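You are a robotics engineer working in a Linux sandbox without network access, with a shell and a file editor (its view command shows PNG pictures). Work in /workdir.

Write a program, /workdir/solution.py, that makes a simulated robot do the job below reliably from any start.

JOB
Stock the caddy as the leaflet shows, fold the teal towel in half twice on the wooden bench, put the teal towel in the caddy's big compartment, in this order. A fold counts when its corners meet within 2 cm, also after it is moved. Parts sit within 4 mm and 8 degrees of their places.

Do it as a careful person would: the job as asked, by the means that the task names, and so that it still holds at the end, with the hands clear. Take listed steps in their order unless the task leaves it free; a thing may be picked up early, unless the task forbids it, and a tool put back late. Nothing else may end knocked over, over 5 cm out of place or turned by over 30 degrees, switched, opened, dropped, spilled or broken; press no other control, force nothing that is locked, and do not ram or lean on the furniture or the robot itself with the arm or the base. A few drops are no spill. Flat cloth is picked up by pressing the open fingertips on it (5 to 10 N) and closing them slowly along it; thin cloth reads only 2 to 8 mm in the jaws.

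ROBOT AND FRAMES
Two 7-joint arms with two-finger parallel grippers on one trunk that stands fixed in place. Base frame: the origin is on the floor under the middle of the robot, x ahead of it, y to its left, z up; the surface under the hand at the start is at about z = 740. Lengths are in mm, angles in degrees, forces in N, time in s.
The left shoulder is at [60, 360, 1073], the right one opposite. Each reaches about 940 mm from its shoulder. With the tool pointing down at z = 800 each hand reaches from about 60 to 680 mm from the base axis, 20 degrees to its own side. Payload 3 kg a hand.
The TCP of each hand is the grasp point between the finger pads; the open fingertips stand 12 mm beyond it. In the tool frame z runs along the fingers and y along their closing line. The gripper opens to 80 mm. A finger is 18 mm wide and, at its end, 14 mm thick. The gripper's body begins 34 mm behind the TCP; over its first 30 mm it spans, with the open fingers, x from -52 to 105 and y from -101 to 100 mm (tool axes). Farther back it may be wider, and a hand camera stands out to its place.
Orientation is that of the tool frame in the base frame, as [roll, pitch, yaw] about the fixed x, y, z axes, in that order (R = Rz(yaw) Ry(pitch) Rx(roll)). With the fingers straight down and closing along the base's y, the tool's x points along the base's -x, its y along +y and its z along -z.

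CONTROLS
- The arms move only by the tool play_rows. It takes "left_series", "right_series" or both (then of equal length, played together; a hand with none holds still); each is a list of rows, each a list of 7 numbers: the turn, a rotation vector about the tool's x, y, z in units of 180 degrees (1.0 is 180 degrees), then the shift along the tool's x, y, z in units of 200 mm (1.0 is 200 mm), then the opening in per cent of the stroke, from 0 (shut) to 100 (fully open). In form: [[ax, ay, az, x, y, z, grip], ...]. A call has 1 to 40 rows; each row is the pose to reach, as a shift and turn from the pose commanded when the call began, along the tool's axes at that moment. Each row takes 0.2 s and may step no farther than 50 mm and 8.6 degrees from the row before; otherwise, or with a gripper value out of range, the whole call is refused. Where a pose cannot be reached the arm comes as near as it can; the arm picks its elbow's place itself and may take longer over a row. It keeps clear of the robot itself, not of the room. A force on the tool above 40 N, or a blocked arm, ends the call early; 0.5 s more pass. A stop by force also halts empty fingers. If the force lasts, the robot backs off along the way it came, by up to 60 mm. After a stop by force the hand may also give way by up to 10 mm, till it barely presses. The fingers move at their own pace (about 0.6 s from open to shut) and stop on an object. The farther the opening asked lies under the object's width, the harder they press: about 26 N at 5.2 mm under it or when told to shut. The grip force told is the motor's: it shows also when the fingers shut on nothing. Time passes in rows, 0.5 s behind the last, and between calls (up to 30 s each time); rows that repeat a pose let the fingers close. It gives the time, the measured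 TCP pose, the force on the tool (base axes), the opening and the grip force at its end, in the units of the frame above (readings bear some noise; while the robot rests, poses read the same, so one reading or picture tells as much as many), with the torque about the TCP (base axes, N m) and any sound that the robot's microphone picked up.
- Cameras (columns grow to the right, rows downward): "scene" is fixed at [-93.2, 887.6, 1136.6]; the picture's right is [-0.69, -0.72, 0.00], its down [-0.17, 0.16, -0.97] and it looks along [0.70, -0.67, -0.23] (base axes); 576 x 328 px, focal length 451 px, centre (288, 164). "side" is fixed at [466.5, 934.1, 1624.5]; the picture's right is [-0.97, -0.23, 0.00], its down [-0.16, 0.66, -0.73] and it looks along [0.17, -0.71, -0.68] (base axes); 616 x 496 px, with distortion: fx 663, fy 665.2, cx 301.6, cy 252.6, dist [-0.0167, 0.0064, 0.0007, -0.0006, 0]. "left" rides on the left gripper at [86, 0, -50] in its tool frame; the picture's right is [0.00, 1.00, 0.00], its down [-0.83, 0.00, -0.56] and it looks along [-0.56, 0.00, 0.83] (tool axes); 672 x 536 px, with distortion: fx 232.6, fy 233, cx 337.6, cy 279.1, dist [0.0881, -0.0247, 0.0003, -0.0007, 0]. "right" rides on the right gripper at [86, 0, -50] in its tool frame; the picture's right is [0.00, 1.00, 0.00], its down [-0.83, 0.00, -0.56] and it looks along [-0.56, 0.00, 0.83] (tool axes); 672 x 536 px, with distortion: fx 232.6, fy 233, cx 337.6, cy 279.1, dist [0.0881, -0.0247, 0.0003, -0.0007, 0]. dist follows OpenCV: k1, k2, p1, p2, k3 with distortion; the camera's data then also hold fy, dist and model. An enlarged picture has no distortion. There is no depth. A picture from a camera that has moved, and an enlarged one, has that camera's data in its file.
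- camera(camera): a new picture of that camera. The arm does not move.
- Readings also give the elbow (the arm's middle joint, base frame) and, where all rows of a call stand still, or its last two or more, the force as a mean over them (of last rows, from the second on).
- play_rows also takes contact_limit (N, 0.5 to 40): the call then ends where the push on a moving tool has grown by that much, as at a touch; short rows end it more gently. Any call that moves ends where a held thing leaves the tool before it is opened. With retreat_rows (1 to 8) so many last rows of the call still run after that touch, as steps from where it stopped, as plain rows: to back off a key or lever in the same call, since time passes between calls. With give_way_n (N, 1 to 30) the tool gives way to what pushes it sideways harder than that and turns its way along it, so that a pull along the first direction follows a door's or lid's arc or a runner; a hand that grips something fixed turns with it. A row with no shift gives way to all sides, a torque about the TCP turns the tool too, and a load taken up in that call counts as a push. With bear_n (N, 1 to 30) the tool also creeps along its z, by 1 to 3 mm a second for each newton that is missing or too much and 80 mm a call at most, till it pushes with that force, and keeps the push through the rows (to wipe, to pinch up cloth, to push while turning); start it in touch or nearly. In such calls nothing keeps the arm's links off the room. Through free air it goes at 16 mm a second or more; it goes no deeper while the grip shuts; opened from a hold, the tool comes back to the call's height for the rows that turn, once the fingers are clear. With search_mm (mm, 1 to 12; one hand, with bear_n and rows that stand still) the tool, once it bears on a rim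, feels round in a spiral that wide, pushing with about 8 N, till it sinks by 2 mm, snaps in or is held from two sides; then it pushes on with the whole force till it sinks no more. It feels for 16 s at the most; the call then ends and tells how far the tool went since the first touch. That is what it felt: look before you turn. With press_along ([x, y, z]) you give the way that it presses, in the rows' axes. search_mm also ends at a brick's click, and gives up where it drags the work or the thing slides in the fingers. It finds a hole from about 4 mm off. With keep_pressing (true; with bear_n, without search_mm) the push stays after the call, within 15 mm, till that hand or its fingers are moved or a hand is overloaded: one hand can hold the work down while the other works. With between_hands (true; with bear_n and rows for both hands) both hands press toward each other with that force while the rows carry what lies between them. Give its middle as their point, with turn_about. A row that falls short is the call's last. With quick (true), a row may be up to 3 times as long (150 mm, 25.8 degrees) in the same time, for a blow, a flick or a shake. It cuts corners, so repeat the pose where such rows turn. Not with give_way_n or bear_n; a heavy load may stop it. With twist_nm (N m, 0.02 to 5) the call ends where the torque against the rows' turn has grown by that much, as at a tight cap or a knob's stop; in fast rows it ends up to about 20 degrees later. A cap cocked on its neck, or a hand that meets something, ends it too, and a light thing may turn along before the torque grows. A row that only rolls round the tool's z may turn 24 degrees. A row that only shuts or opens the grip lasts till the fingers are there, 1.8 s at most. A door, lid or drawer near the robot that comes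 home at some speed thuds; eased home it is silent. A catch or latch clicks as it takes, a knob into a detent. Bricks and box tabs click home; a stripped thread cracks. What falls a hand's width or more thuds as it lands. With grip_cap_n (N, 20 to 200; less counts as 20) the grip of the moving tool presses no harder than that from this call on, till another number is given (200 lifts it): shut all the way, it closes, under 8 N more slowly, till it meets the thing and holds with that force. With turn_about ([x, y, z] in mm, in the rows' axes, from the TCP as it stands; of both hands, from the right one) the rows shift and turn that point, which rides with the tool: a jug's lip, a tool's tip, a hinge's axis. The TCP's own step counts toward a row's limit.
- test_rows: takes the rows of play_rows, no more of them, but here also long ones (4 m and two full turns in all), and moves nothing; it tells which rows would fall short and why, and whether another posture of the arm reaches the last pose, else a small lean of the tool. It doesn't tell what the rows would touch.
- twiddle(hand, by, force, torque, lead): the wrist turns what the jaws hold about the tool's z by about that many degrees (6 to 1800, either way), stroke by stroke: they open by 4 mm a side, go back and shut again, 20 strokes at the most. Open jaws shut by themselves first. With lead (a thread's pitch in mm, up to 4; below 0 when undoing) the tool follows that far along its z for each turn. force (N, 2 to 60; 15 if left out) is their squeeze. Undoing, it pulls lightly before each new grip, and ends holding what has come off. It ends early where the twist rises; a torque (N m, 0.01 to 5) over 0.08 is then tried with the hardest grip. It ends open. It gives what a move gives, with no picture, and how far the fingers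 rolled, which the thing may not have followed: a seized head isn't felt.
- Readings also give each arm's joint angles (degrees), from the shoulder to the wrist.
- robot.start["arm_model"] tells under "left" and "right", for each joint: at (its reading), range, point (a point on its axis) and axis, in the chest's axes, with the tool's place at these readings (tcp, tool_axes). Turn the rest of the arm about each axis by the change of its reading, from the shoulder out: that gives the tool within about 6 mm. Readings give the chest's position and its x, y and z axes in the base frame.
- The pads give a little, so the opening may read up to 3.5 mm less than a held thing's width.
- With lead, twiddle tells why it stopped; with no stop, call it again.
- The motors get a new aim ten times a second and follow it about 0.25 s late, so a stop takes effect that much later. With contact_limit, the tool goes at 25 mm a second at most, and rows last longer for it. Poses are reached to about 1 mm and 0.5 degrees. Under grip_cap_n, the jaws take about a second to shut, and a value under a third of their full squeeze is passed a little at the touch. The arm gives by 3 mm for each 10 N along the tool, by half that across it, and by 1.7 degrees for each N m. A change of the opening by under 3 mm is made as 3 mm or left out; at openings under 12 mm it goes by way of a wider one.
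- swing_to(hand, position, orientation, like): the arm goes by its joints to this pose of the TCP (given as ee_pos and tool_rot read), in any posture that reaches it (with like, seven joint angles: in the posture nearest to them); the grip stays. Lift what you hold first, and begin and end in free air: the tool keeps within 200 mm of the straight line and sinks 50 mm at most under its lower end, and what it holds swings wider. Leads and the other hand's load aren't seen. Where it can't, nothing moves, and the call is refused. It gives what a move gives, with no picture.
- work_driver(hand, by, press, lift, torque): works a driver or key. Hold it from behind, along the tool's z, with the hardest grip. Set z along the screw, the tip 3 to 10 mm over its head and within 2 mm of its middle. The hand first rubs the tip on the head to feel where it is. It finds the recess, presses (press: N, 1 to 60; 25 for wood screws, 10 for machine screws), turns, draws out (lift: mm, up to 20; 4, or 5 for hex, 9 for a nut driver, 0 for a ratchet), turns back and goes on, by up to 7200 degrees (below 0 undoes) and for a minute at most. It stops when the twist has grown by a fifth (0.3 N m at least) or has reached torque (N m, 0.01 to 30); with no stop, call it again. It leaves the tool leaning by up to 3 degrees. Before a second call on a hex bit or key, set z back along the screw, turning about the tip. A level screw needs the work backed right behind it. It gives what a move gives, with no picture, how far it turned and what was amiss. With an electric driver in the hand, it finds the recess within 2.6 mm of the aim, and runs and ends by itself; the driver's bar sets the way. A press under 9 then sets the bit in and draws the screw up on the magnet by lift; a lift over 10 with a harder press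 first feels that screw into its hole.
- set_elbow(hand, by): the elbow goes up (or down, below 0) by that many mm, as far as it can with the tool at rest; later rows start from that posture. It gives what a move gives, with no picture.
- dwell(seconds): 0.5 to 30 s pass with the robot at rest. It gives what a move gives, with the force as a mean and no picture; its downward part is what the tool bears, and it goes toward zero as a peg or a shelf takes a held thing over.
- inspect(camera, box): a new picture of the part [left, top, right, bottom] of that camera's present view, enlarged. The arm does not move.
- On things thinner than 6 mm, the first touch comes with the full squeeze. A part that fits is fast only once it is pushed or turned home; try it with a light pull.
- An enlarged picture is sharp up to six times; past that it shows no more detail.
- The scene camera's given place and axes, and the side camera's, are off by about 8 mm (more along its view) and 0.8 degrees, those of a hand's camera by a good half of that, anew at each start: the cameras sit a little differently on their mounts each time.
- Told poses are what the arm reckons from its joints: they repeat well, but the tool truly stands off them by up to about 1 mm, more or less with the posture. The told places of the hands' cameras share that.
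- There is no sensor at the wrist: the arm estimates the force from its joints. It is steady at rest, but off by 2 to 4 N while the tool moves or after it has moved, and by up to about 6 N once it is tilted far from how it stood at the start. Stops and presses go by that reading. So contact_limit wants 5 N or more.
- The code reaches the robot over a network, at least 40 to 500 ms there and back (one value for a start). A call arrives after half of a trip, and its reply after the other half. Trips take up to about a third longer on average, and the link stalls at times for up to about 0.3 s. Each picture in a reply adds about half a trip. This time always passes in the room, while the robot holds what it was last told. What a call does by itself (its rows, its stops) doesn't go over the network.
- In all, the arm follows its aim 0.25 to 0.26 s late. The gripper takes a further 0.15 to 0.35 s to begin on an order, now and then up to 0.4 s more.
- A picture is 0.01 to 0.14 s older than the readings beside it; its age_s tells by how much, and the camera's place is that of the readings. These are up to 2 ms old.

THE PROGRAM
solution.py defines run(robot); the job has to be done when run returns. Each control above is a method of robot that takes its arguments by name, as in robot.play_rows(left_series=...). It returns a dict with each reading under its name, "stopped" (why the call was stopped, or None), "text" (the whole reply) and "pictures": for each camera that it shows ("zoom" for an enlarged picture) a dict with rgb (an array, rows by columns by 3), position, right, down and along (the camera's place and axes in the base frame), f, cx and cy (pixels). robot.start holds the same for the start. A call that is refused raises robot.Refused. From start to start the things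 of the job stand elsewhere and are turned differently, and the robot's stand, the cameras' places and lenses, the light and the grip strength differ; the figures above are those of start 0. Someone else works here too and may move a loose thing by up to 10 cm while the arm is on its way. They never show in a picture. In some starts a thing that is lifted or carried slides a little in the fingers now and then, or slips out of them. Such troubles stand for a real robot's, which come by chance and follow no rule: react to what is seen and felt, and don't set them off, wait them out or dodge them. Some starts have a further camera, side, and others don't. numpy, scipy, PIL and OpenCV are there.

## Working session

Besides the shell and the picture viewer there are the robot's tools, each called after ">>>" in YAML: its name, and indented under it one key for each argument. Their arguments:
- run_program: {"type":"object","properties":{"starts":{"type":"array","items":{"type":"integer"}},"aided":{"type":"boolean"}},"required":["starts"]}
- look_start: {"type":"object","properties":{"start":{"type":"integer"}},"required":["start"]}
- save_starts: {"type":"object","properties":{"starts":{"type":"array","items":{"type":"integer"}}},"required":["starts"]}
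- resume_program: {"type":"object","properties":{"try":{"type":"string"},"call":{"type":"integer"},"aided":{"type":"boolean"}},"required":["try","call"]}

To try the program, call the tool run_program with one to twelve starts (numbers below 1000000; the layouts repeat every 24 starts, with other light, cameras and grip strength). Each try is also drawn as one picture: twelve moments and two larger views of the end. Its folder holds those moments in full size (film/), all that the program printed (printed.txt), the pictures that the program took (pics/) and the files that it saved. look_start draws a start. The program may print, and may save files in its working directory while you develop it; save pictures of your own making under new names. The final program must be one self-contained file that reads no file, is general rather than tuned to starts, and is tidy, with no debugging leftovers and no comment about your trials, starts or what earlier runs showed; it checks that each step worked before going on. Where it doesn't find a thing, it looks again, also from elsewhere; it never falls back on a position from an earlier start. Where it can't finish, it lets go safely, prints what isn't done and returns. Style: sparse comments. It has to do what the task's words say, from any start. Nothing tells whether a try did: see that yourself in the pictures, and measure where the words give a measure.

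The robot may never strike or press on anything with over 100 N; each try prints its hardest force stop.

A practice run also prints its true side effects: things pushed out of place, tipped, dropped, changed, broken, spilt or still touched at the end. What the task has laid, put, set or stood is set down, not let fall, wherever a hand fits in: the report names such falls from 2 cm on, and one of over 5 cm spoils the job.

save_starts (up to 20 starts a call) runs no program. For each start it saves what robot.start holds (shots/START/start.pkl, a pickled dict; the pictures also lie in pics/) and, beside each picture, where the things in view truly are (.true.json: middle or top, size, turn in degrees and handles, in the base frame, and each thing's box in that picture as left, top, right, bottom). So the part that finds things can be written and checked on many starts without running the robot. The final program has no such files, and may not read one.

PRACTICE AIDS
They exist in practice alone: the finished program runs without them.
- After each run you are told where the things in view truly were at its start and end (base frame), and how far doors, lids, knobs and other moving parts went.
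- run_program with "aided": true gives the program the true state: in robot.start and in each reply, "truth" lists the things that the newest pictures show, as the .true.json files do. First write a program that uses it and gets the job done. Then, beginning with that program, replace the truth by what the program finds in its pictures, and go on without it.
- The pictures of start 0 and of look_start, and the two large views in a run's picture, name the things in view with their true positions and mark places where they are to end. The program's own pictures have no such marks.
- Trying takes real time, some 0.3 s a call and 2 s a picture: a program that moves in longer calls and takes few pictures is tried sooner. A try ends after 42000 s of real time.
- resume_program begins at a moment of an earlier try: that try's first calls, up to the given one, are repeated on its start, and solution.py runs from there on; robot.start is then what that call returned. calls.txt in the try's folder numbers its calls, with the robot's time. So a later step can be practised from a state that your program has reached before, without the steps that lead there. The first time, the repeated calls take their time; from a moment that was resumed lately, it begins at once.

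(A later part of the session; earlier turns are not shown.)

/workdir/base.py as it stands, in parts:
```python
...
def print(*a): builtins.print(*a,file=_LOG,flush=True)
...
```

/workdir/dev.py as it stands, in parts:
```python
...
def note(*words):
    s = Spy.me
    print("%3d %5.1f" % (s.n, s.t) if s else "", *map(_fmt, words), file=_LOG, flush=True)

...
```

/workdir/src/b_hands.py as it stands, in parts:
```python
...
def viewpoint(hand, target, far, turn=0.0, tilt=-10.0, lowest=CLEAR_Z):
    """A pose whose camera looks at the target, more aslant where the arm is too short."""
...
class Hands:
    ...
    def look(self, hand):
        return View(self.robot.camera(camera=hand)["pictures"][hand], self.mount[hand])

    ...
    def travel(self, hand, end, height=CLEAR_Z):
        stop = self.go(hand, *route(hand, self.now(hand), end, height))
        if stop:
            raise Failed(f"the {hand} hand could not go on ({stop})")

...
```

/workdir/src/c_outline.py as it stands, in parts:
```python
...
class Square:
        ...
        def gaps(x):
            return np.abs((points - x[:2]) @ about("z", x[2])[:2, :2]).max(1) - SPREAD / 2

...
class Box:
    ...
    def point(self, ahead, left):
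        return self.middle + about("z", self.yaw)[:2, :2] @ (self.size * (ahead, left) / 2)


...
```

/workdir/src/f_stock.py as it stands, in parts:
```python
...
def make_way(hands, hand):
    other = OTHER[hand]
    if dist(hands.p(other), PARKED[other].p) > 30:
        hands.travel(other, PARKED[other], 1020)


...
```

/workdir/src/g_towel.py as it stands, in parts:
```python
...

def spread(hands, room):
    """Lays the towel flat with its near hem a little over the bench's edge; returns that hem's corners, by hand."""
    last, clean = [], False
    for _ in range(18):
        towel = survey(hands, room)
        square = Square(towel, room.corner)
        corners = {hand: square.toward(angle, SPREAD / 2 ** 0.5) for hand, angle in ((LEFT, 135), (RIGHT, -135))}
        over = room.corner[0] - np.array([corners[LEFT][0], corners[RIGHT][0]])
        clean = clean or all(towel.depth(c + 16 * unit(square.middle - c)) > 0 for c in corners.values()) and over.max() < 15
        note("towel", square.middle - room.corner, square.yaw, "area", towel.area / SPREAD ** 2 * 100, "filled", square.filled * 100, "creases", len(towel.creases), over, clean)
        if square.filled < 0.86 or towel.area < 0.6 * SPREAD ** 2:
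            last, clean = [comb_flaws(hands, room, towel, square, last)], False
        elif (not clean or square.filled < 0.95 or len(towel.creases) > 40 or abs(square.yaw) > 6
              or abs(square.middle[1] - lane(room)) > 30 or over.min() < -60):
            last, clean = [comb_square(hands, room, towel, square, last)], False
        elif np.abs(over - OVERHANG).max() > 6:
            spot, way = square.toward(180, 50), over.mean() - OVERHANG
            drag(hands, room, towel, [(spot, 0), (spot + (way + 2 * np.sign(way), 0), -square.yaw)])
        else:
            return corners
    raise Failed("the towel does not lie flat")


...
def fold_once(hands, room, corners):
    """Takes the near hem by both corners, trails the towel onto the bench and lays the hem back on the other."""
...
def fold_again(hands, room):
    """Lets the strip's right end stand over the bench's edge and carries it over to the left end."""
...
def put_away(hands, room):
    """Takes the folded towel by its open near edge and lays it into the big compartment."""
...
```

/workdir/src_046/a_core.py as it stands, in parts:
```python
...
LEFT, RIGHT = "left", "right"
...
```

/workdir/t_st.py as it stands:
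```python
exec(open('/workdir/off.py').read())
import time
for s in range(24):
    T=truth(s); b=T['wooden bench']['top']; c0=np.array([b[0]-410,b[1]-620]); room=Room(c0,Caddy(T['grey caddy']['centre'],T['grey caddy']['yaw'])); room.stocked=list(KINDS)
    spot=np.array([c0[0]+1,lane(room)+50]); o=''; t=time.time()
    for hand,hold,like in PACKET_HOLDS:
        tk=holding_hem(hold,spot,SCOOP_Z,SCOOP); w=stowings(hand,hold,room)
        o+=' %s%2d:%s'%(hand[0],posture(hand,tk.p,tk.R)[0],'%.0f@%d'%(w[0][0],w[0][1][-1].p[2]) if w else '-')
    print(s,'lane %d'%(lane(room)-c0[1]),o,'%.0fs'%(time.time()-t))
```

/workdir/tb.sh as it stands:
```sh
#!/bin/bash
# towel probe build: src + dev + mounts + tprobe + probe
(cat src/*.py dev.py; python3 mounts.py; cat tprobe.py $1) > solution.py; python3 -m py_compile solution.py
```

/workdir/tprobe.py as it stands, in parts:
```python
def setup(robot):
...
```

```bash
cd /workdir && sed -i 's/holding_hem(hold,spot,SCOOP_Z,SCOOP)/holding_hem(hold,spot,HEM_Z)/' t_st.py && sed -i 's/def spread(hands, room):/def spread(hands, room, clean=False):/; s/    last, clean = \[\], False/    last = []/' src/g_towel.py && python3 t_st.py; cat > q18.py <<'E'
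def run(robot):
    h, room = setup(robot)
    try:
        make_way(h, RIGHT)
        corners = spread(h, room); note("SPREAD")
        fold_once(h, room, corners); note("FOLD1")
        fold_again(h, room); note("FOLD2")
        hand = put_away(h, room); note("AWAY")
        h.travel(hand, viewpoint(hand, room.caddy.point(-35, -28, 750), 280, 0, -20)); h.look(hand); gaps(h)
    except (Failed, Mishap, robot.Refused) as e:
        note("FAILED", e); print("FAILED", e)
E
./tb.sh q18.py
```

```text
0 lane 180  l13:10@779 l13:10@781 r 2:8@779 r 0:9@781 r12:9@781 1s
1 lane 180  l12:10@779 l13:10@781 r 1:5@794 r 7:9@781 r12:9@781 1s
2 lane 180  l13:10@779 l12:10@781 r 4:- r 3:1@795 r12:6@794 1s
3 lane 180  l13:9@779 l13:5@811 r 0:2@809 r 4:7@797 r12:4@826 2s
4 lane 180  l13:9@779 l13:2@824 r 0:10@779 r 4:7@782 r12:5@796 2s
5 lane 210  l-99:10@779 l11:10@781 r-4:9@779 r11:9@782 r13:9@781 1s
6 lane 180  l13:10@779 l13:10@781 r 2:7@793 r 0:8@781 r12:9@781 1s
7 lane 180  l13:10@779 l13:8@781 r 0:10@779 r 4:10@781 r12:9@781 2s
8 lane 180  l13:10@779 l13:10@781 r 0:10@779 r 4:10@781 r12:9@781 1s
9 lane 180  l13:10@779 l12:10@781 r 4:- r 3:7@795 r12:7@796 1s
10 lane 180  l 3:10@779 l13:10@781 r-3:10@779 r 9:10@781 r12:9@781 2s
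11 lane 180  l 3:2@823 l13:- r-3:10@779 r 9:10@781 r12:6@796 2s
12 lane 180  l13:10@779 l13:10@781 r 2:-3@823 r 0:6@811 r12:5@796 1s
13 lane 180  l13:10@779 l13:9@781 r 2:9@779 r 0:9@782 r12:9@781 1s
14 lane 180  l 3:10@779 l13:10@781 r-3:10@779 r 9:10@781 r12:9@781 1s
15 lane 210  l-99:6@809 l11:5@811 r-4:8@779 r11:6@811 r13:8@781 1s
16 lane 180  l 3:10@779 l13:8@781 r-3:10@779 r 9:10@781 r12:9@781 2s
17 lane 210  l-99:10@779 l11:10@781 r-4:10@779 r11:9@782 r13:9@781 1s
18 lane 185  l-99:6@809 l 0:2@824 r-3:9@779 r12:6@811 r12:4@826 2s
19 lane 180  l13:10@779 l13:10@781 r 0:5@809 r 4:6@811 r12:9@781 1s
20 lane 180  l13:10@779 l13:10@781 r 7:-7@823 r-2:3@795 r 9:9@781 1s
21 lane 180  l 3:10@779 l13:10@781 r-3:9@779 r 9:9@782 r12:9@781 1s
22 lane 180  l13:10@779 l13:10@781 r 7:8@779 r-2:9@782 r 9:9@781 1s
23 lane 180  l 3:2@823 l13:- r-3:10@779 r 9:7@797 r12:4@796 2s
```

>>> run_program:
  starts: [1,3,7,12,17,19]
  aided: true

```text
start 1: the program ran to its end; ended at 89 s after 45 calls; force stops 0; side effects: none; picture: runs/050_start1/film.png
truly, at the start (base frame, mm): grey caddy middle [780.0, 45.0, 762.0], turned -123.0 degrees; green brush middle [702.0, 375.0, 758.0], turned -90.0 degrees; red brush middle [702.0, 335.0, 758.0], turned -90.0 degrees; yellow brush middle [702.0, 295.0, 758.0], turned -90.0 degrees; orange bottle middle [876.0, 518.0, 801.0], turned 46.0 degrees; blue bottle middle [908.0, 301.0, 805.0], turned -90.0 degrees; purple jar middle [834.0, 299.0, 768.0], turned -90.0 degrees; pink jar middle [834.0, 371.0, 768.0], turned -90.0 degrees; teal towel middle [733.0, -300.0, 762.0], its own corners [[749.0, -280.0, 741.0], [816.0, -365.0, 744.0], [764.0, -330.0, 788.0], [599.0, -251.0, 741.0]], 29% lying open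; wooden bench top [980.0, 100.0, 740.0], turned -90.0 degrees; caddy's big compartment top [776.0, 89.0, 744.0], turned -123.0 degrees
truly, at the end (base frame, mm): grey caddy middle [780.0, 45.0, 762.0], turned -123.0 degrees; green brush middle [702.0, 375.0, 758.0], turned -90.0 degrees; red brush middle [702.0, 335.0, 758.0], turned -90.0 degrees; yellow brush middle [702.0, 295.0, 758.0], turned -90.0 degrees; orange bottle middle [876.0, 518.0, 801.0], turned 46.0 degrees; blue bottle middle [908.0, 301.0, 805.0], turned -90.0 degrees; purple jar middle [834.0, 299.0, 768.0], turned -90.0 degrees; pink jar middle [834.0, 371.0, 768.0], turned -90.0 degrees; teal towel middle [692.0, -345.0, 740.0], its own corners [[835.0, -495.0, 741.0], [545.0, -486.0, 728.0], [548.0, -197.0, 726.0], [837.0, -203.0, 743.0]], 97% lying open; wooden bench top [980.0, 100.0, 740.0], turned -90.0 degrees; caddy's big compartment top [776.0, 89.0, 744.0], turned -123.0 degrees
FAILED the hem was missed

start 3: the program ran to its end; ended at 177 s after 92 calls; force stops 0; side effects: none; picture: runs/050_start3/film.png
truly, at the start (base frame, mm): grey caddy middle [744.0, 43.0, 762.0], turned 105.0 degrees; green brush middle [652.0, 375.0, 758.0], turned -90.0 degrees; red brush middle [652.0, 335.0, 758.0], turned -90.0 degrees; yellow brush middle [652.0, 295.0, 758.0], turned -90.0 degrees; orange bottle middle [860.0, 420.0, 801.0], turned -21.0 degrees; blue bottle middle [846.0, 293.0, 805.0], turned 167.0 degrees; purple jar middle [784.0, 299.0, 768.0], turned -90.0 degrees; pink jar middle [784.0, 371.0, 768.0], turned -90.0 degrees; teal towel middle [671.0, -364.0, 758.0], its own corners [[691.0, -338.0, 741.0], [737.0, -435.0, 741.0],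 [688.0, -403.0, 791.0], [577.0, -264.0, 741.0]], 29% lying open; wooden bench top [930.0, 100.0, 740.0], turned -90.0 degrees; caddy's big compartment top [780.0, 16.0, 744.0], turned 105.0 degrees; white drying tray middle [730.0, 334.0, 749.0], turned -90.0 degrees
truly, at the end (base frame, mm): grey caddy middle [744.0, 43.0, 762.0], turned 105.0 degrees; green brush middle [652.0, 375.0, 758.0], turned -90.0 degrees; red brush middle [652.0, 335.0, 758.0], turned -90.0 degrees; yellow brush middle [652.0, 295.0, 758.0], turned -90.0 degrees; orange bottle middle [860.0, 420.0, 801.0], turned -21.0 degrees; blue bottle middle [846.0, 293.0, 805.0], turned 167.0 degrees; purple jar middle [784.0, 299.0, 768.0], turned -90.0 degrees; pink jar middle [784.0, 371.0, 768.0], turned -90.0 degrees; teal towel middle [764.0, 39.0, 752.0], its own corners [[798.0, 124.0, 745.0], [814.0, 121.0, 748.0], [818.0, 123.0, 746.0], [801.0, 123.0, 748.0]], 27% lying open; wooden bench top [930.0, 100.0, 740.0], turned -90.0 degrees; caddy's big compartment top [780.0, 16.0, 744.0], turned 105.0 degrees; caddy leaflet middle [1032.0, 83.0, 873.0], turned -88.0 degrees; white drying tray middle [730.0, 334.0, 749.0], turned -90.0 degrees

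start 7: the program ran to its end; ended at 114 s after 55 calls; force stops 0; side effects: none; picture: runs/050_start7/film.png
truly, at the start (base frame, mm): grey caddy middle [733.0, 38.0, 762.0], turned 27.0 degrees; green brush middle [652.0, 375.0, 758.0], turned -90.0 degrees; red brush middle [652.0, 335.0, 758.0], turned -90.0 degrees; yellow brush middle [652.0, 295.0, 758.0], turned -90.0 degrees; orange bottle middle [858.0, 369.0, 805.0], turned -90.0 degrees; blue bottle middle [843.0, 291.0, 805.0], turned 85.0 degrees; purple jar middle [784.0, 299.0, 768.0], turned -90.0 degrees; pink jar middle [784.0, 371.0, 768.0], turned -90.0 degrees; teal towel middle [748.0, -288.0, 762.0], its own corners [[769.0, -292.0, 741.0], [812.0, -361.0, 741.0], [767.0, -331.0, 794.0], [670.0, -170.0, 741.0]], 31% lying open; wooden bench top [930.0, 100.0, 740.0], turned -90.0 degrees; caddy's big compartment top [714.0, -2.0, 744.0], turned 27.0 degrees; white drying tray middle [730.0, 335.0, 749.0], turned -90.0 degrees
truly, at the end (base frame, mm): grey caddy middle [733.0, 38.0, 762.0], turned 27.0 degrees; green brush middle [652.0, 375.0, 758.0], turned -90.0 degrees; red brush middle [652.0, 335.0, 758.0], turned -90.0 degrees; yellow brush middle [652.0, 295.0, 758.0], turned -90.0 degrees; orange bottle middle [858.0, 369.0, 805.0], turned -90.0 degrees; blue bottle middle [843.0, 291.0, 805.0], turned 85.0 degrees; purple jar middle [784.0, 299.0, 768.0], turned -90.0 degrees; pink jar middle [784.0, 371.0, 768.0], turned -90.0 degrees; teal towel middle [646.0, -336.0, 740.0], its own corners [[497.0, -485.0, 737.0], [500.0, -197.0, 732.0], [793.0, -189.0, 741.0], [790.0, -480.0, 741.0]], 100% lying open; wooden bench top [930.0, 100.0, 740.0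], turned -90.0 degrees; caddy's big compartment top [714.0, -2.0, 744.0], turned 27.0 degrees
FAILED the hem was missed

start 12: the program ran to its end; ended at 182 s after 102 calls; force stops 0; side effects: none; picture: runs/050_start12/film.png
truly, at the start (base frame, mm): grey caddy middle [728.0, 109.0, 762.0], turned -178.0 degrees; green brush middle [652.0, 425.0, 758.0], turned -90.0 degrees; red brush middle [652.0, 385.0, 758.0], turned -90.0 degrees; yellow brush middle [652.0, 345.0, 758.0], turned -90.0 degrees; orange bottle middle [881.0, 508.0, 801.0], turned 46.0 degrees; blue bottle middle [858.0, 351.0, 805.0], turned -90.0 degrees; purple jar middle [784.0, 349.0, 768.0], turned -90.0 degrees; pink jar middle [784.0, 421.0, 768.0], turned -90.0 degrees; teal towel middle [719.0, -330.0, 763.0], its own corners [[733.0, -319.0, 741.0], [799.0, -386.0, 741.0], [743.0, -368.0, 787.0], [608.0, -233.0, 741.0]], 31% lying open; wooden bench top [930.0, 150.0, 740.0], turned -90.0 degrees; caddy's big compartment top [762.0, 138.0, 744.0], turned -178.0 degrees; white drying tray middle [730.0, 385.0, 749.0], turned -90.0 degrees
truly, at the end (base frame, mm): grey caddy middle [728.0, 109.0, 762.0], turned -178.0 degrees; green brush middle [652.0, 425.0, 758.0], turned -90.0 degrees; red brush middle [652.0, 385.0, 758.0], turned -90.0 degrees; yellow brush middle [652.0, 345.0, 758.0], turned -90.0 degrees; orange bottle middle [881.0, 508.0, 801.0], turned 46.0 degrees; blue bottle middle [858.0, 351.0, 805.0], turned -90.0 degrees; purple jar middle [784.0, 349.0, 768.0], turned -90.0 degrees; pink jar middle [784.0, 421.0, 768.0], turned -90.0 degrees; teal towel middle [754.0, 161.0, 748.0], its own corners [[818.0, 226.0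, 750.0], [829.0, 226.0, 747.0], [814.0, 241.0, 747.0], [812.0, 237.0, 745.0]], 28% lying open; wooden bench top [930.0, 150.0, 740.0], turned -90.0 degrees; caddy's big compartment top [762.0, 138.0, 744.0], turned -178.0 degrees; white drying tray middle [730.0, 385.0, 749.0], turned -90.0 degrees; caddy leaflet middle [1033.0, 139.0, 873.0], turned -97.0 degrees

start 17: the program ran to its end; ended at 205 s after 102 calls; force stops 0; side effects: none; picture: runs/050_start17/film.png
truly, at the start (base frame, mm): grey caddy middle [741.0, -44.0, 762.0], turned -121.0 degrees; green brush middle [652.0, 275.0, 758.0], turned -90.0 degrees; red brush middle [652.0, 235.0, 758.0], turned -90.0 degrees; yellow brush middle [652.0, 195.0, 758.0], turned -90.0 degrees; orange bottle middle [864.0, 347.0, 801.0], turned -133.0 degrees; blue bottle middle [858.0, 201.0, 805.0], turned -90.0 degrees; purple jar middle [784.0, 199.0, 768.0], turned -90.0 degrees; pink jar middle [784.0, 271.0, 768.0], turned -90.0 degrees; teal towel middle [769.0, -411.0, 761.0], its own corners [[787.0, -421.0, 741.0], [771.0, -494.0, 742.0], [802.0, -441.0, 789.0], [709.0, -292.0, 741.0]], 26% lying open; wooden bench top [930.0, 0.0, 740.0], turned -90.0 degrees; caddy's big compartment top [736.0, 1.0, 744.0], turned -121.0 degrees; white drying tray middle [730.0, 235.0, 749.0], turned -90.0 degrees
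truly, at the end (base frame, mm): grey caddy middle [741.0, -44.0, 762.0], turned -121.0 degrees; green brush middle [652.0, 275.0, 758.0], turned -90.0 degrees; red brush middle [652.0, 235.0, 758.0], turned -90.0 degrees; yellow brush middle [652.0, 195.0, 758.0], turned -90.0 degrees; orange bottle middle [864.0, 347.0, 801.0], turned -133.0 degrees; blue bottle middle [858.0, 201.0, 805.0], turned -90.0 degrees; purple jar middle [784.0, 199.0, 768.0], turned -90.0 degrees; pink jar middle [784.0, 271.0, 768.0], turned -90.0 degrees; teal towel middle [714.0, 4.0, 753.0], its own corners [[666.0, 75.0, 745.0], [688.0, 94.0, 750.0], [690.0, 99.0, 746.0], [685.0, 90.0, 748.0]], 27% lying open; wooden bench top [930.0, 0.0, 740.0], turned -90.0 degrees; caddy's big compartment top [736.0, 1.0, 744.0], turned -121.0 degrees; white drying tray middle [730.0, 235.0, 749.0], turned -90.0 degrees; caddy leaflet middle [1056.0, 29.0, 873.0], turned -87.0 degrees

start 19: the program ran to its end; ended at 186 s after 92 calls; force stops 0; side effects: none; picture: runs/050_start19/film.png
truly, at the start (base frame, mm): grey caddy middle [731.0, 67.0, 762.0], turned -169.0 degrees; green brush middle [652.0, 375.0, 758.0], turned -90.0 degrees; red brush middle [652.0, 335.0, 758.0], turned -90.0 degrees; yellow brush middle [652.0, 295.0, 758.0], turned -90.0 degrees; orange bottle middle [858.0, 369.0, 805.0], turned -90.0 degrees; blue bottle middle [861.0, 312.0, 805.0], turned -123.0 degrees; purple jar middle [784.0, 299.0, 768.0], turned -90.0 degrees; pink jar middle [784.0, 371.0, 768.0], turned -90.0 degrees; teal towel middle [672.0, -261.0, 761.0], its own corners [[682.0, -240.0, 741.0], [732.0, -328.0, 741.0], [714.0, -281.0, 787.0], [559.0, -172.0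, 741.0]], 28% lying open; wooden bench top [930.0, 100.0, 740.0], turned -90.0 degrees; caddy's big compartment top [760.0, 101.0, 744.0], turned -169.0 degrees
truly, at the end (base frame, mm): grey caddy middle [731.0, 67.0, 762.0], turned -169.0 degrees; green brush middle [652.0, 375.0, 758.0], turned -90.0 degrees; red brush middle [652.0, 335.0, 758.0], turned -90.0 degrees; yellow brush middle [652.0, 295.0, 758.0], turned -90.0 degrees; orange bottle middle [858.0, 369.0, 805.0], turned -90.0 degrees; blue bottle middle [861.0, 312.0, 805.0], turned -123.0 degrees; purple jar middle [784.0, 299.0, 768.0], turned -90.0 degrees; pink jar middle [784.0, 371.0, 768.0], turned -90.0 degrees; teal towel middle [750.0, 120.0, 750.0], its own corners [[807.0, 183.0, 745.0], [806.0, 195.0, 748.0], [812.0, 195.0, 746.0], [807.0, 192.0, 745.0]], 27% lying open; wooden bench top [930.0, 100.0, 740.0], turned -90.0 degrees; caddy's big compartment top [760.0, 101.0, 744.0], turned -169.0 degrees; white drying tray middle [730.0, 335.0, 749.0], turned -90.0 degrees; caddy leaflet middle [1045.0, 128.0, 873.0], turned -81.0 degrees
```

```bash
cd /workdir; for s in 1 7 3 12 17 19; do echo "== $s"; grep -B3 SPREAD runs/050_start$s/log.txt | grep -v drag | head -2| cut -c1-170; awk '/SPREAD/{f=1} f' runs/050_start$s/log.txt | grep -v "option\|swing\|drag" | awk '!/TRUTH/ || !seen[substr($0,index($0,"[["),30)]++' | cut -c1-150; done
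```

```text
== 1
 39  70.2   TRUTH right [[271,29,741],[-18,30,727],[-17,324,725],[267,319,743]] top 746.0 open 0.98
 39  70.2 towel [125,175] 0.1 area 95.9 filled 99.5 creases 0 [22.2,21.9] True
 39  70.2 SPREAD
 43  85.0 held [1.9,11] [2.7,0.7,5.1] [-0.8,2.3,0.2]
 45  88.9 FAILED the hem was missed
== 7
 49  95.2   TRUTH right [[-20,34,736],[-18,324,735],[277,328,741],[271,39,741]] top 749.0 open 0.98
 49  95.2 towel [129,183] 0.8 area 96.4 filled 98.8 creases 1 [20.9,16.6] True
 49  95.2 SPREAD
 53 109.4 held [12.8,2.2] [-1,-0.4,1.9] [0.9,3.1,9.6]
 55 113.9 FAILED the hem was missed
== 3
 30  53.1   TRUTH right [[273,329,741],[275,38,741],[-16,37,729],[-17,329,734]] top 749.0 open 0.98
 30  53.1 towel [128,185] 0.2 area 96.1 filled 98.8 creases 0 [20.4,19.2] True
 30  53.1 SPREAD
 34  66.6 held [2,2] [-1.3,0.7,7.2] [5.4,0.3,9]
 36  70.2   TRUTH right [[-19,335,730],[-39,41,727],[-44,43,1023],[-43,326,1024]] top 1024.0 open 0.15
 37  74.4 [80,68.8,-50.6,76.8,96.4,29,71.6] [-2,25,-10,122,78,29,5]
 38  74.4   TRUTH left [[2,334,741],[2,39,746],[131,42,872],[132,328,873]] top 873.0 open 0.58
 39  74.4 hem [[6,333],[4,38]]
 39  74.4 ends [24,309] [21.2,61.8]
 40  78.4 [97,75,-50,87,142,15,34] [-8,27,-9,138,120,39,-47] [-3.3,0.9,0.6] [3.5,-0.6,-1.1]
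 41  78.4   TRUTH left [[2,334,741],[-2,40,746],[3,44,777],[9,329,775]] top 777.0 open 0.5
 45  90.0 FOLD1
 47  94.3   TRUTH right [[2,334,741],[-3,40,741],[-6,40,742],[-2,332,742]] top 748.0 open 0.51
 47  94.3 box [69,186] -0.6 [149,297] 98.5 way [44.9,-59]
 56 105.3   TRUTH right [[47,274,741],[46,-17,733],[43,-17,734],[44,272,742]] top 748.0 open 0.51
 56 105.3 box [117,129] -0.0 [148,293] 98.1 way [-2,0]
 59 113.4 held [2.9] [0.8,2,11.8]
 62 119.5   TRUTH right [[49,270,741],[51,261,777],[47,265,777],[46,268,742]] top 780.0 open 0.25
 65 124.9 FOLD2
 67 126.6   TRUTH right [[49,270,741],[44,278,745],[46,283,744],[45,268,742]] top 762.0 open 0.27
 67 126.6 box [116,207] 0.8 [154,152] 95.5 way [-61.4,16.9]
 72 132.1   TRUTH right [[49,270,741],[45,278,745],[46,283,744],[45,268,742]] top 765.0 open 0.27
 76 137.1   TRUTH right [[-15,286,739],[-19,295,743],[-18,300,743],[-18,285,739]] top 761.0 open 0.28
 76 137.1 box [51,223] -0.5 [155,155] 94.5 way [3.3,2.3]
 79 146.6 stow left 0.0 9.0 [765,71,780] -75.0
 81 152.3 held [4.4] [1.3,1.4,10.4]
 83 154.7   TRUTH left [[5,282,906],[23,293,922],[23,300,918],[16,283,916]] top 922.0 open 0.1
 85 162.4   TRUTH left [[308,543,906],[324,525,923],[329,527,920],[312,529,918]] top 923.0 open 0.1
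 87 166.4   TRUTH left [[265,635,782],[302,605,796],[308,607,794],[290,612,792]] top 796.0 open 0.24
 90 171.9 AWAY
 92 177.0   TRUTH left [[278,644,745],[294,641,748],[298,643,746],[281,643,748]] top 765.0 open 0.27
 92 177.0 GAPS [4,5,13,17,17,20]
== 12
 39  64.6   TRUTH right [[274,34,741],[-18,35,730],[-16,330,727],[272,323,741]] top 747.0 open 0.99
 39  64.6 towel [128,181] -0.1 area 96.8 filled 99.5 creases 0 [19.4,19.9] True
 39  64.6 SPREAD
 43  77.5 held [1.9,3.4] [1.4,0.7,7.6] [1.2,-0.5,5.5]
 45  81.0   TRUTH right [[-35,32,730],[-45,40,1025],[-44,326,1023],[-30,321,728]] top 1025.0 open 0.15
 46  84.9 [80,63,-48,85,101,29,60] [-0,24,-6,124,80,25,7]
 47  84.9   TRUTH left [[5,32,741],[131,39,872],[131,326,872],[9,325,741]] top 872.0 open 0.58
 48  84.9 hem [[13,326],[4,32]]
 48  84.9 ends [29,302] [22.5,55]
 49  88.1 [98,72,-51,95,147,19,27] [-5,26,-6,140,126,38,-50] [1.7,1.6,-0.7] [0.2,-0.6,0.9]
 50  88.1   TRUTH left [[1,33,741],[4,36,778],[12,323,777],[9,325,741]] top 778.0 open 0.49
 54  98.8 FOLD1
 56 103.1   TRUTH right [[1,33,741],[-4,34,742],[1,327,741],[9,325,741]] top 756.0 open 0.51
 56 103.1 box [72,179] -1.5 [151,301] 96.9 way [38.7,-50.2]
 65 112.3   TRUTH right [[48,-16,732],[43,-17,735],[40,274,741],[48,272,741]] top 756.0 open 0.51
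 65 112.3 box [117,132] 0.0 [151,293] 96.5 way [-1.5,0.8]
 68 121.3 held [3] [-0.2,2.4,14.4]
 71 127.0   TRUTH right [[48,252,776],[48,271,774],[40,272,741],[49,269,741]] top 779.0 open 0.25
 74 131.6 FOLD2
 76 133.1   TRUTH right [[47,275,745],[45,284,742],[40,272,742],[49,269,741]] top 762.0 open 0.26
 76 133.1 box [117,208] 0.0 [151,153] 97.7 way [-63,17.5]
 81 138.0   TRUTH right [[48,276,745],[46,284,742],[40,272,743],[49,269,741]] top 762.0 open 0.26
 85 142.3   TRUTH right [[-19,291,745],[-20,299,742],[-24,287,735],[-16,284,737]] top 760.0 open 0.27
 85 142.3 box [50,225] 1.2 [154,156] 94.0 way [2.3,-1.6]
 88 151.0 stow left 0.0 10.0 [760,197,779] -88.0
 90 156.6 held [4.6] [3.5,0.4,8.3]
 92 158.8   TRUTH left [[22,291,920],[8,296,915],[-7,276,912],[-7,270,903]] top 920.0 open 0.1
 95 167.8   TRUTH left [[301,588,919],[298,611,903],[288,612,908],[264,615,893]] top 920.0 open 0.13
 97 171.5   TRUTH left [[297,675,792],[307,679,787],[289,693,786],[285,692,775]] top 794.0 open 0.24
100 176.1 AWAY
102 182.0   TRUTH left [[298,696,750],[309,696,747],[294,711,747],[292,707,745]] top 764.0 open 0.28
102 182.0 GAPS [5,11,13,16,20,21]
== 17
 40  77.4   TRUTH right [[273,346,741],[273,57,741],[-18,55,729],[-19,348,733]] top 748.0 open 0.99
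 40  77.4 towel [127,203] 0.6 area 95.5 filled 98.4 creases 1 [22,18.9] True
 40  77.4 SPREAD
 44  91.6 held [2.1,2.1] [0.8,0.7,4.2] [3.1,1.9,6.8]
 46  95.3   TRUTH right [[-29,347,728],[-29,57,728],[-45,58,1025],[-45,343,1024]] top 1025.0 open 0.15
 47 100.4 [74.2,79.2,-50.9,54.7,81.1,29.1,94.6] [-6,28,-15,117,73,37,5]
 48 100.4   TRUTH left [[2,349,741],[1,56,741],[132,59,874],[131,343,873]] top 874.0 open 0.58
 49 100.4 hem [[11,348],[11,57]]
 49 100.4 ends [31,326] [27.7,78.5]
 50 104.3 [88,81,-42,66,110,4,64] [-16,30,-12,132,106,43,-42] [0.2,0.1,-0.8] [1.3,1.4,-0.5]
 51 104.3   TRUTH left [[2,349,741],[0,56,741],[9,59,778],[13,344,778]] top 778.0 open 0.5
 55 116.2 FOLD1
 57 120.7   TRUTH right [[2,349,741],[0,56,741],[-2,58,742],[2,349,743]] top 752.0 open 0.51
 57 120.7 box [73,203] -0.5 [151,297] 97.3 way [41.2,-76.2]
 66 132.0   TRUTH right [[44,273,741],[44,-18,733],[41,-16,735],[45,272,743]] top 752.0 open 0.51
 66 132.0 box [116,129] -0.1 [149,291] 97.4 way [-1.8,-0.2]
 69 140.5 held [4.2] [-0.4,2.7,5.6]
 72 146.6   TRUTH right [[44,268,741],[49,261,776],[44,264,775],[45,268,743]] top 781.0 open 0.25
 75 152.2 FOLD2
 77 154.4   TRUTH right [[44,268,741],[43,275,746],[43,280,744],[45,268,743]] top 760.0 open 0.28
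 77 154.4 box [117,205] 0.0 [152,152] 96.6 way [-62.5,50]
 86 165.6   TRUTH right [[-18,317,735],[-20,324,740],[-19,329,738],[-18,317,737]] top 761.0 open 0.27
 86 165.6 box [51,255] 0.0 [156,152] 94.3 way [1.5,-0.2]
 89 174.7 stow left -0.3 9.7 [686,34,781] -31.0
 91 180.8 held [4.4] [3.2,-0.1,6.9]
 93 183.1   TRUTH left [[-3,310,909],[26,323,923],[12,328,919],[9,316,913]] top 923.0 open 0.09
 95 190.5   TRUTH left [[244,659,904],[267,658,922],[266,666,917],[254,658,909]] top 922.0 open 0.12
 97 195.3   TRUTH left [[138,679,774],[195,704,794],[191,712,789],[179,704,782]] top 794.0 open 0.25
100 200.5 AWAY
102 204.8   TRUTH left [[146,695,745],[168,714,750],[170,719,746],[165,710,748]] top 768.0 open 0.27
102 204.8 GAPS [5,7,10,24,29,34]
== 19
 30  55.1   TRUTH right [[271,317,741],[275,29,741],[-17,25,729],[-20,319,730]] top 750.0 open 0.98
 30  55.1 towel [127,173] 1.0 area 96.4 filled 99.1 creases 1 [23,17.9] True
 30  55.1 SPREAD
 34  70.2 held [2,2.1] [-1.8,0.2,3.1] [0.6,1.7,6.8]
 36  74.0   TRUTH right [[-24,322,731],[-54,38,728],[-44,28,1023],[-46,314,1027]] top 1027.0 open 0.15
 37  78.4 [79.4,70.4,-50.6,73.7,94.7,28.9,74.6] [-2,25,-11,121,77,30,5]
 38  78.4   TRUTH left [[3,321,741],[5,32,759],[132,28,871],[130,314,876]] top 876.0 open 0.59
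 39  78.4 hem [[11,319],[8,25]]
 39  78.4 ends [32,296] [24.5,48.1]
 40  83.0 [95,76,-49,82,138,12,38] [-10,27,-9,137,117,40,-46] [-4.4,-0.9,-0.7] [0.7,-0.2,-1]
 41  83.0   TRUTH left [[2,321,741],[2,30,756],[8,29,777],[12,315,779]] top 779.0 open 0.52
 45  94.8 FOLD1
 47  99.2   TRUTH right [[3,321,741],[-1,27,741],[-2,28,742],[0,321,743]] top 752.0 open 0.53
 47  99.2 box [71,173] -0.5 [152,298] 97.8 way [42.2,-46.1]
 56 110.7   TRUTH right [[46,274,741],[42,-18,733],[40,-17,735],[43,275,743]] top 752.0 open 0.51
 56 110.7 box [116,129] -0.3 [150,292] 97.2 way [-1.4,0.5]
 59 119.2 held [4.3] [-1.4,2.8,2.6]
 62 125.5   TRUTH right [[47,270,741],[45,263,771],[44,266,773],[44,271,743]] top 782.0 open 0.26
 65 130.9 FOLD2
 67 132.6   TRUTH right [[47,269,741],[42,274,745],[44,278,744],[44,270,743]] top 759.0 open 0.27
 67 132.6 box [115,202] 0.0 [154,154] 97.0 way [-60,23]
 76 143.9   TRUTH right [[-14,292,738],[-20,297,742],[-18,301,742],[-17,293,739]] top 759.0 open 0.27
 76 143.9 box [52,224] -1.1 [156,155] 95.7 way [1.9,2.3]
 79 153.5 stow left 0.0 10.0 [749,159,779] -79.0
 81 159.6 held [5.2] [-2.3,1.4,8.8]
 83 161.9   TRUTH left [[8,290,904],[21,297,919],[23,302,915],[19,294,913]] top 921.0 open 0.09
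 85 170.8   TRUTH left [[299,616,900],[306,611,919],[310,611,916],[302,611,914]] top 921.0 open 0.12
 87 175.0   TRUTH left [[284,699,768],[288,697,793],[292,697,790],[285,696,787]] top 795.0 open 0.24
 90 180.3 AWAY
 92 185.9   TRUTH left [[287,703,745],[286,715,748],[292,715,746],[287,712,745]] top 766.0 open 0.27
 92 185.9 GAPS [4,6,6,9,12,13]
```

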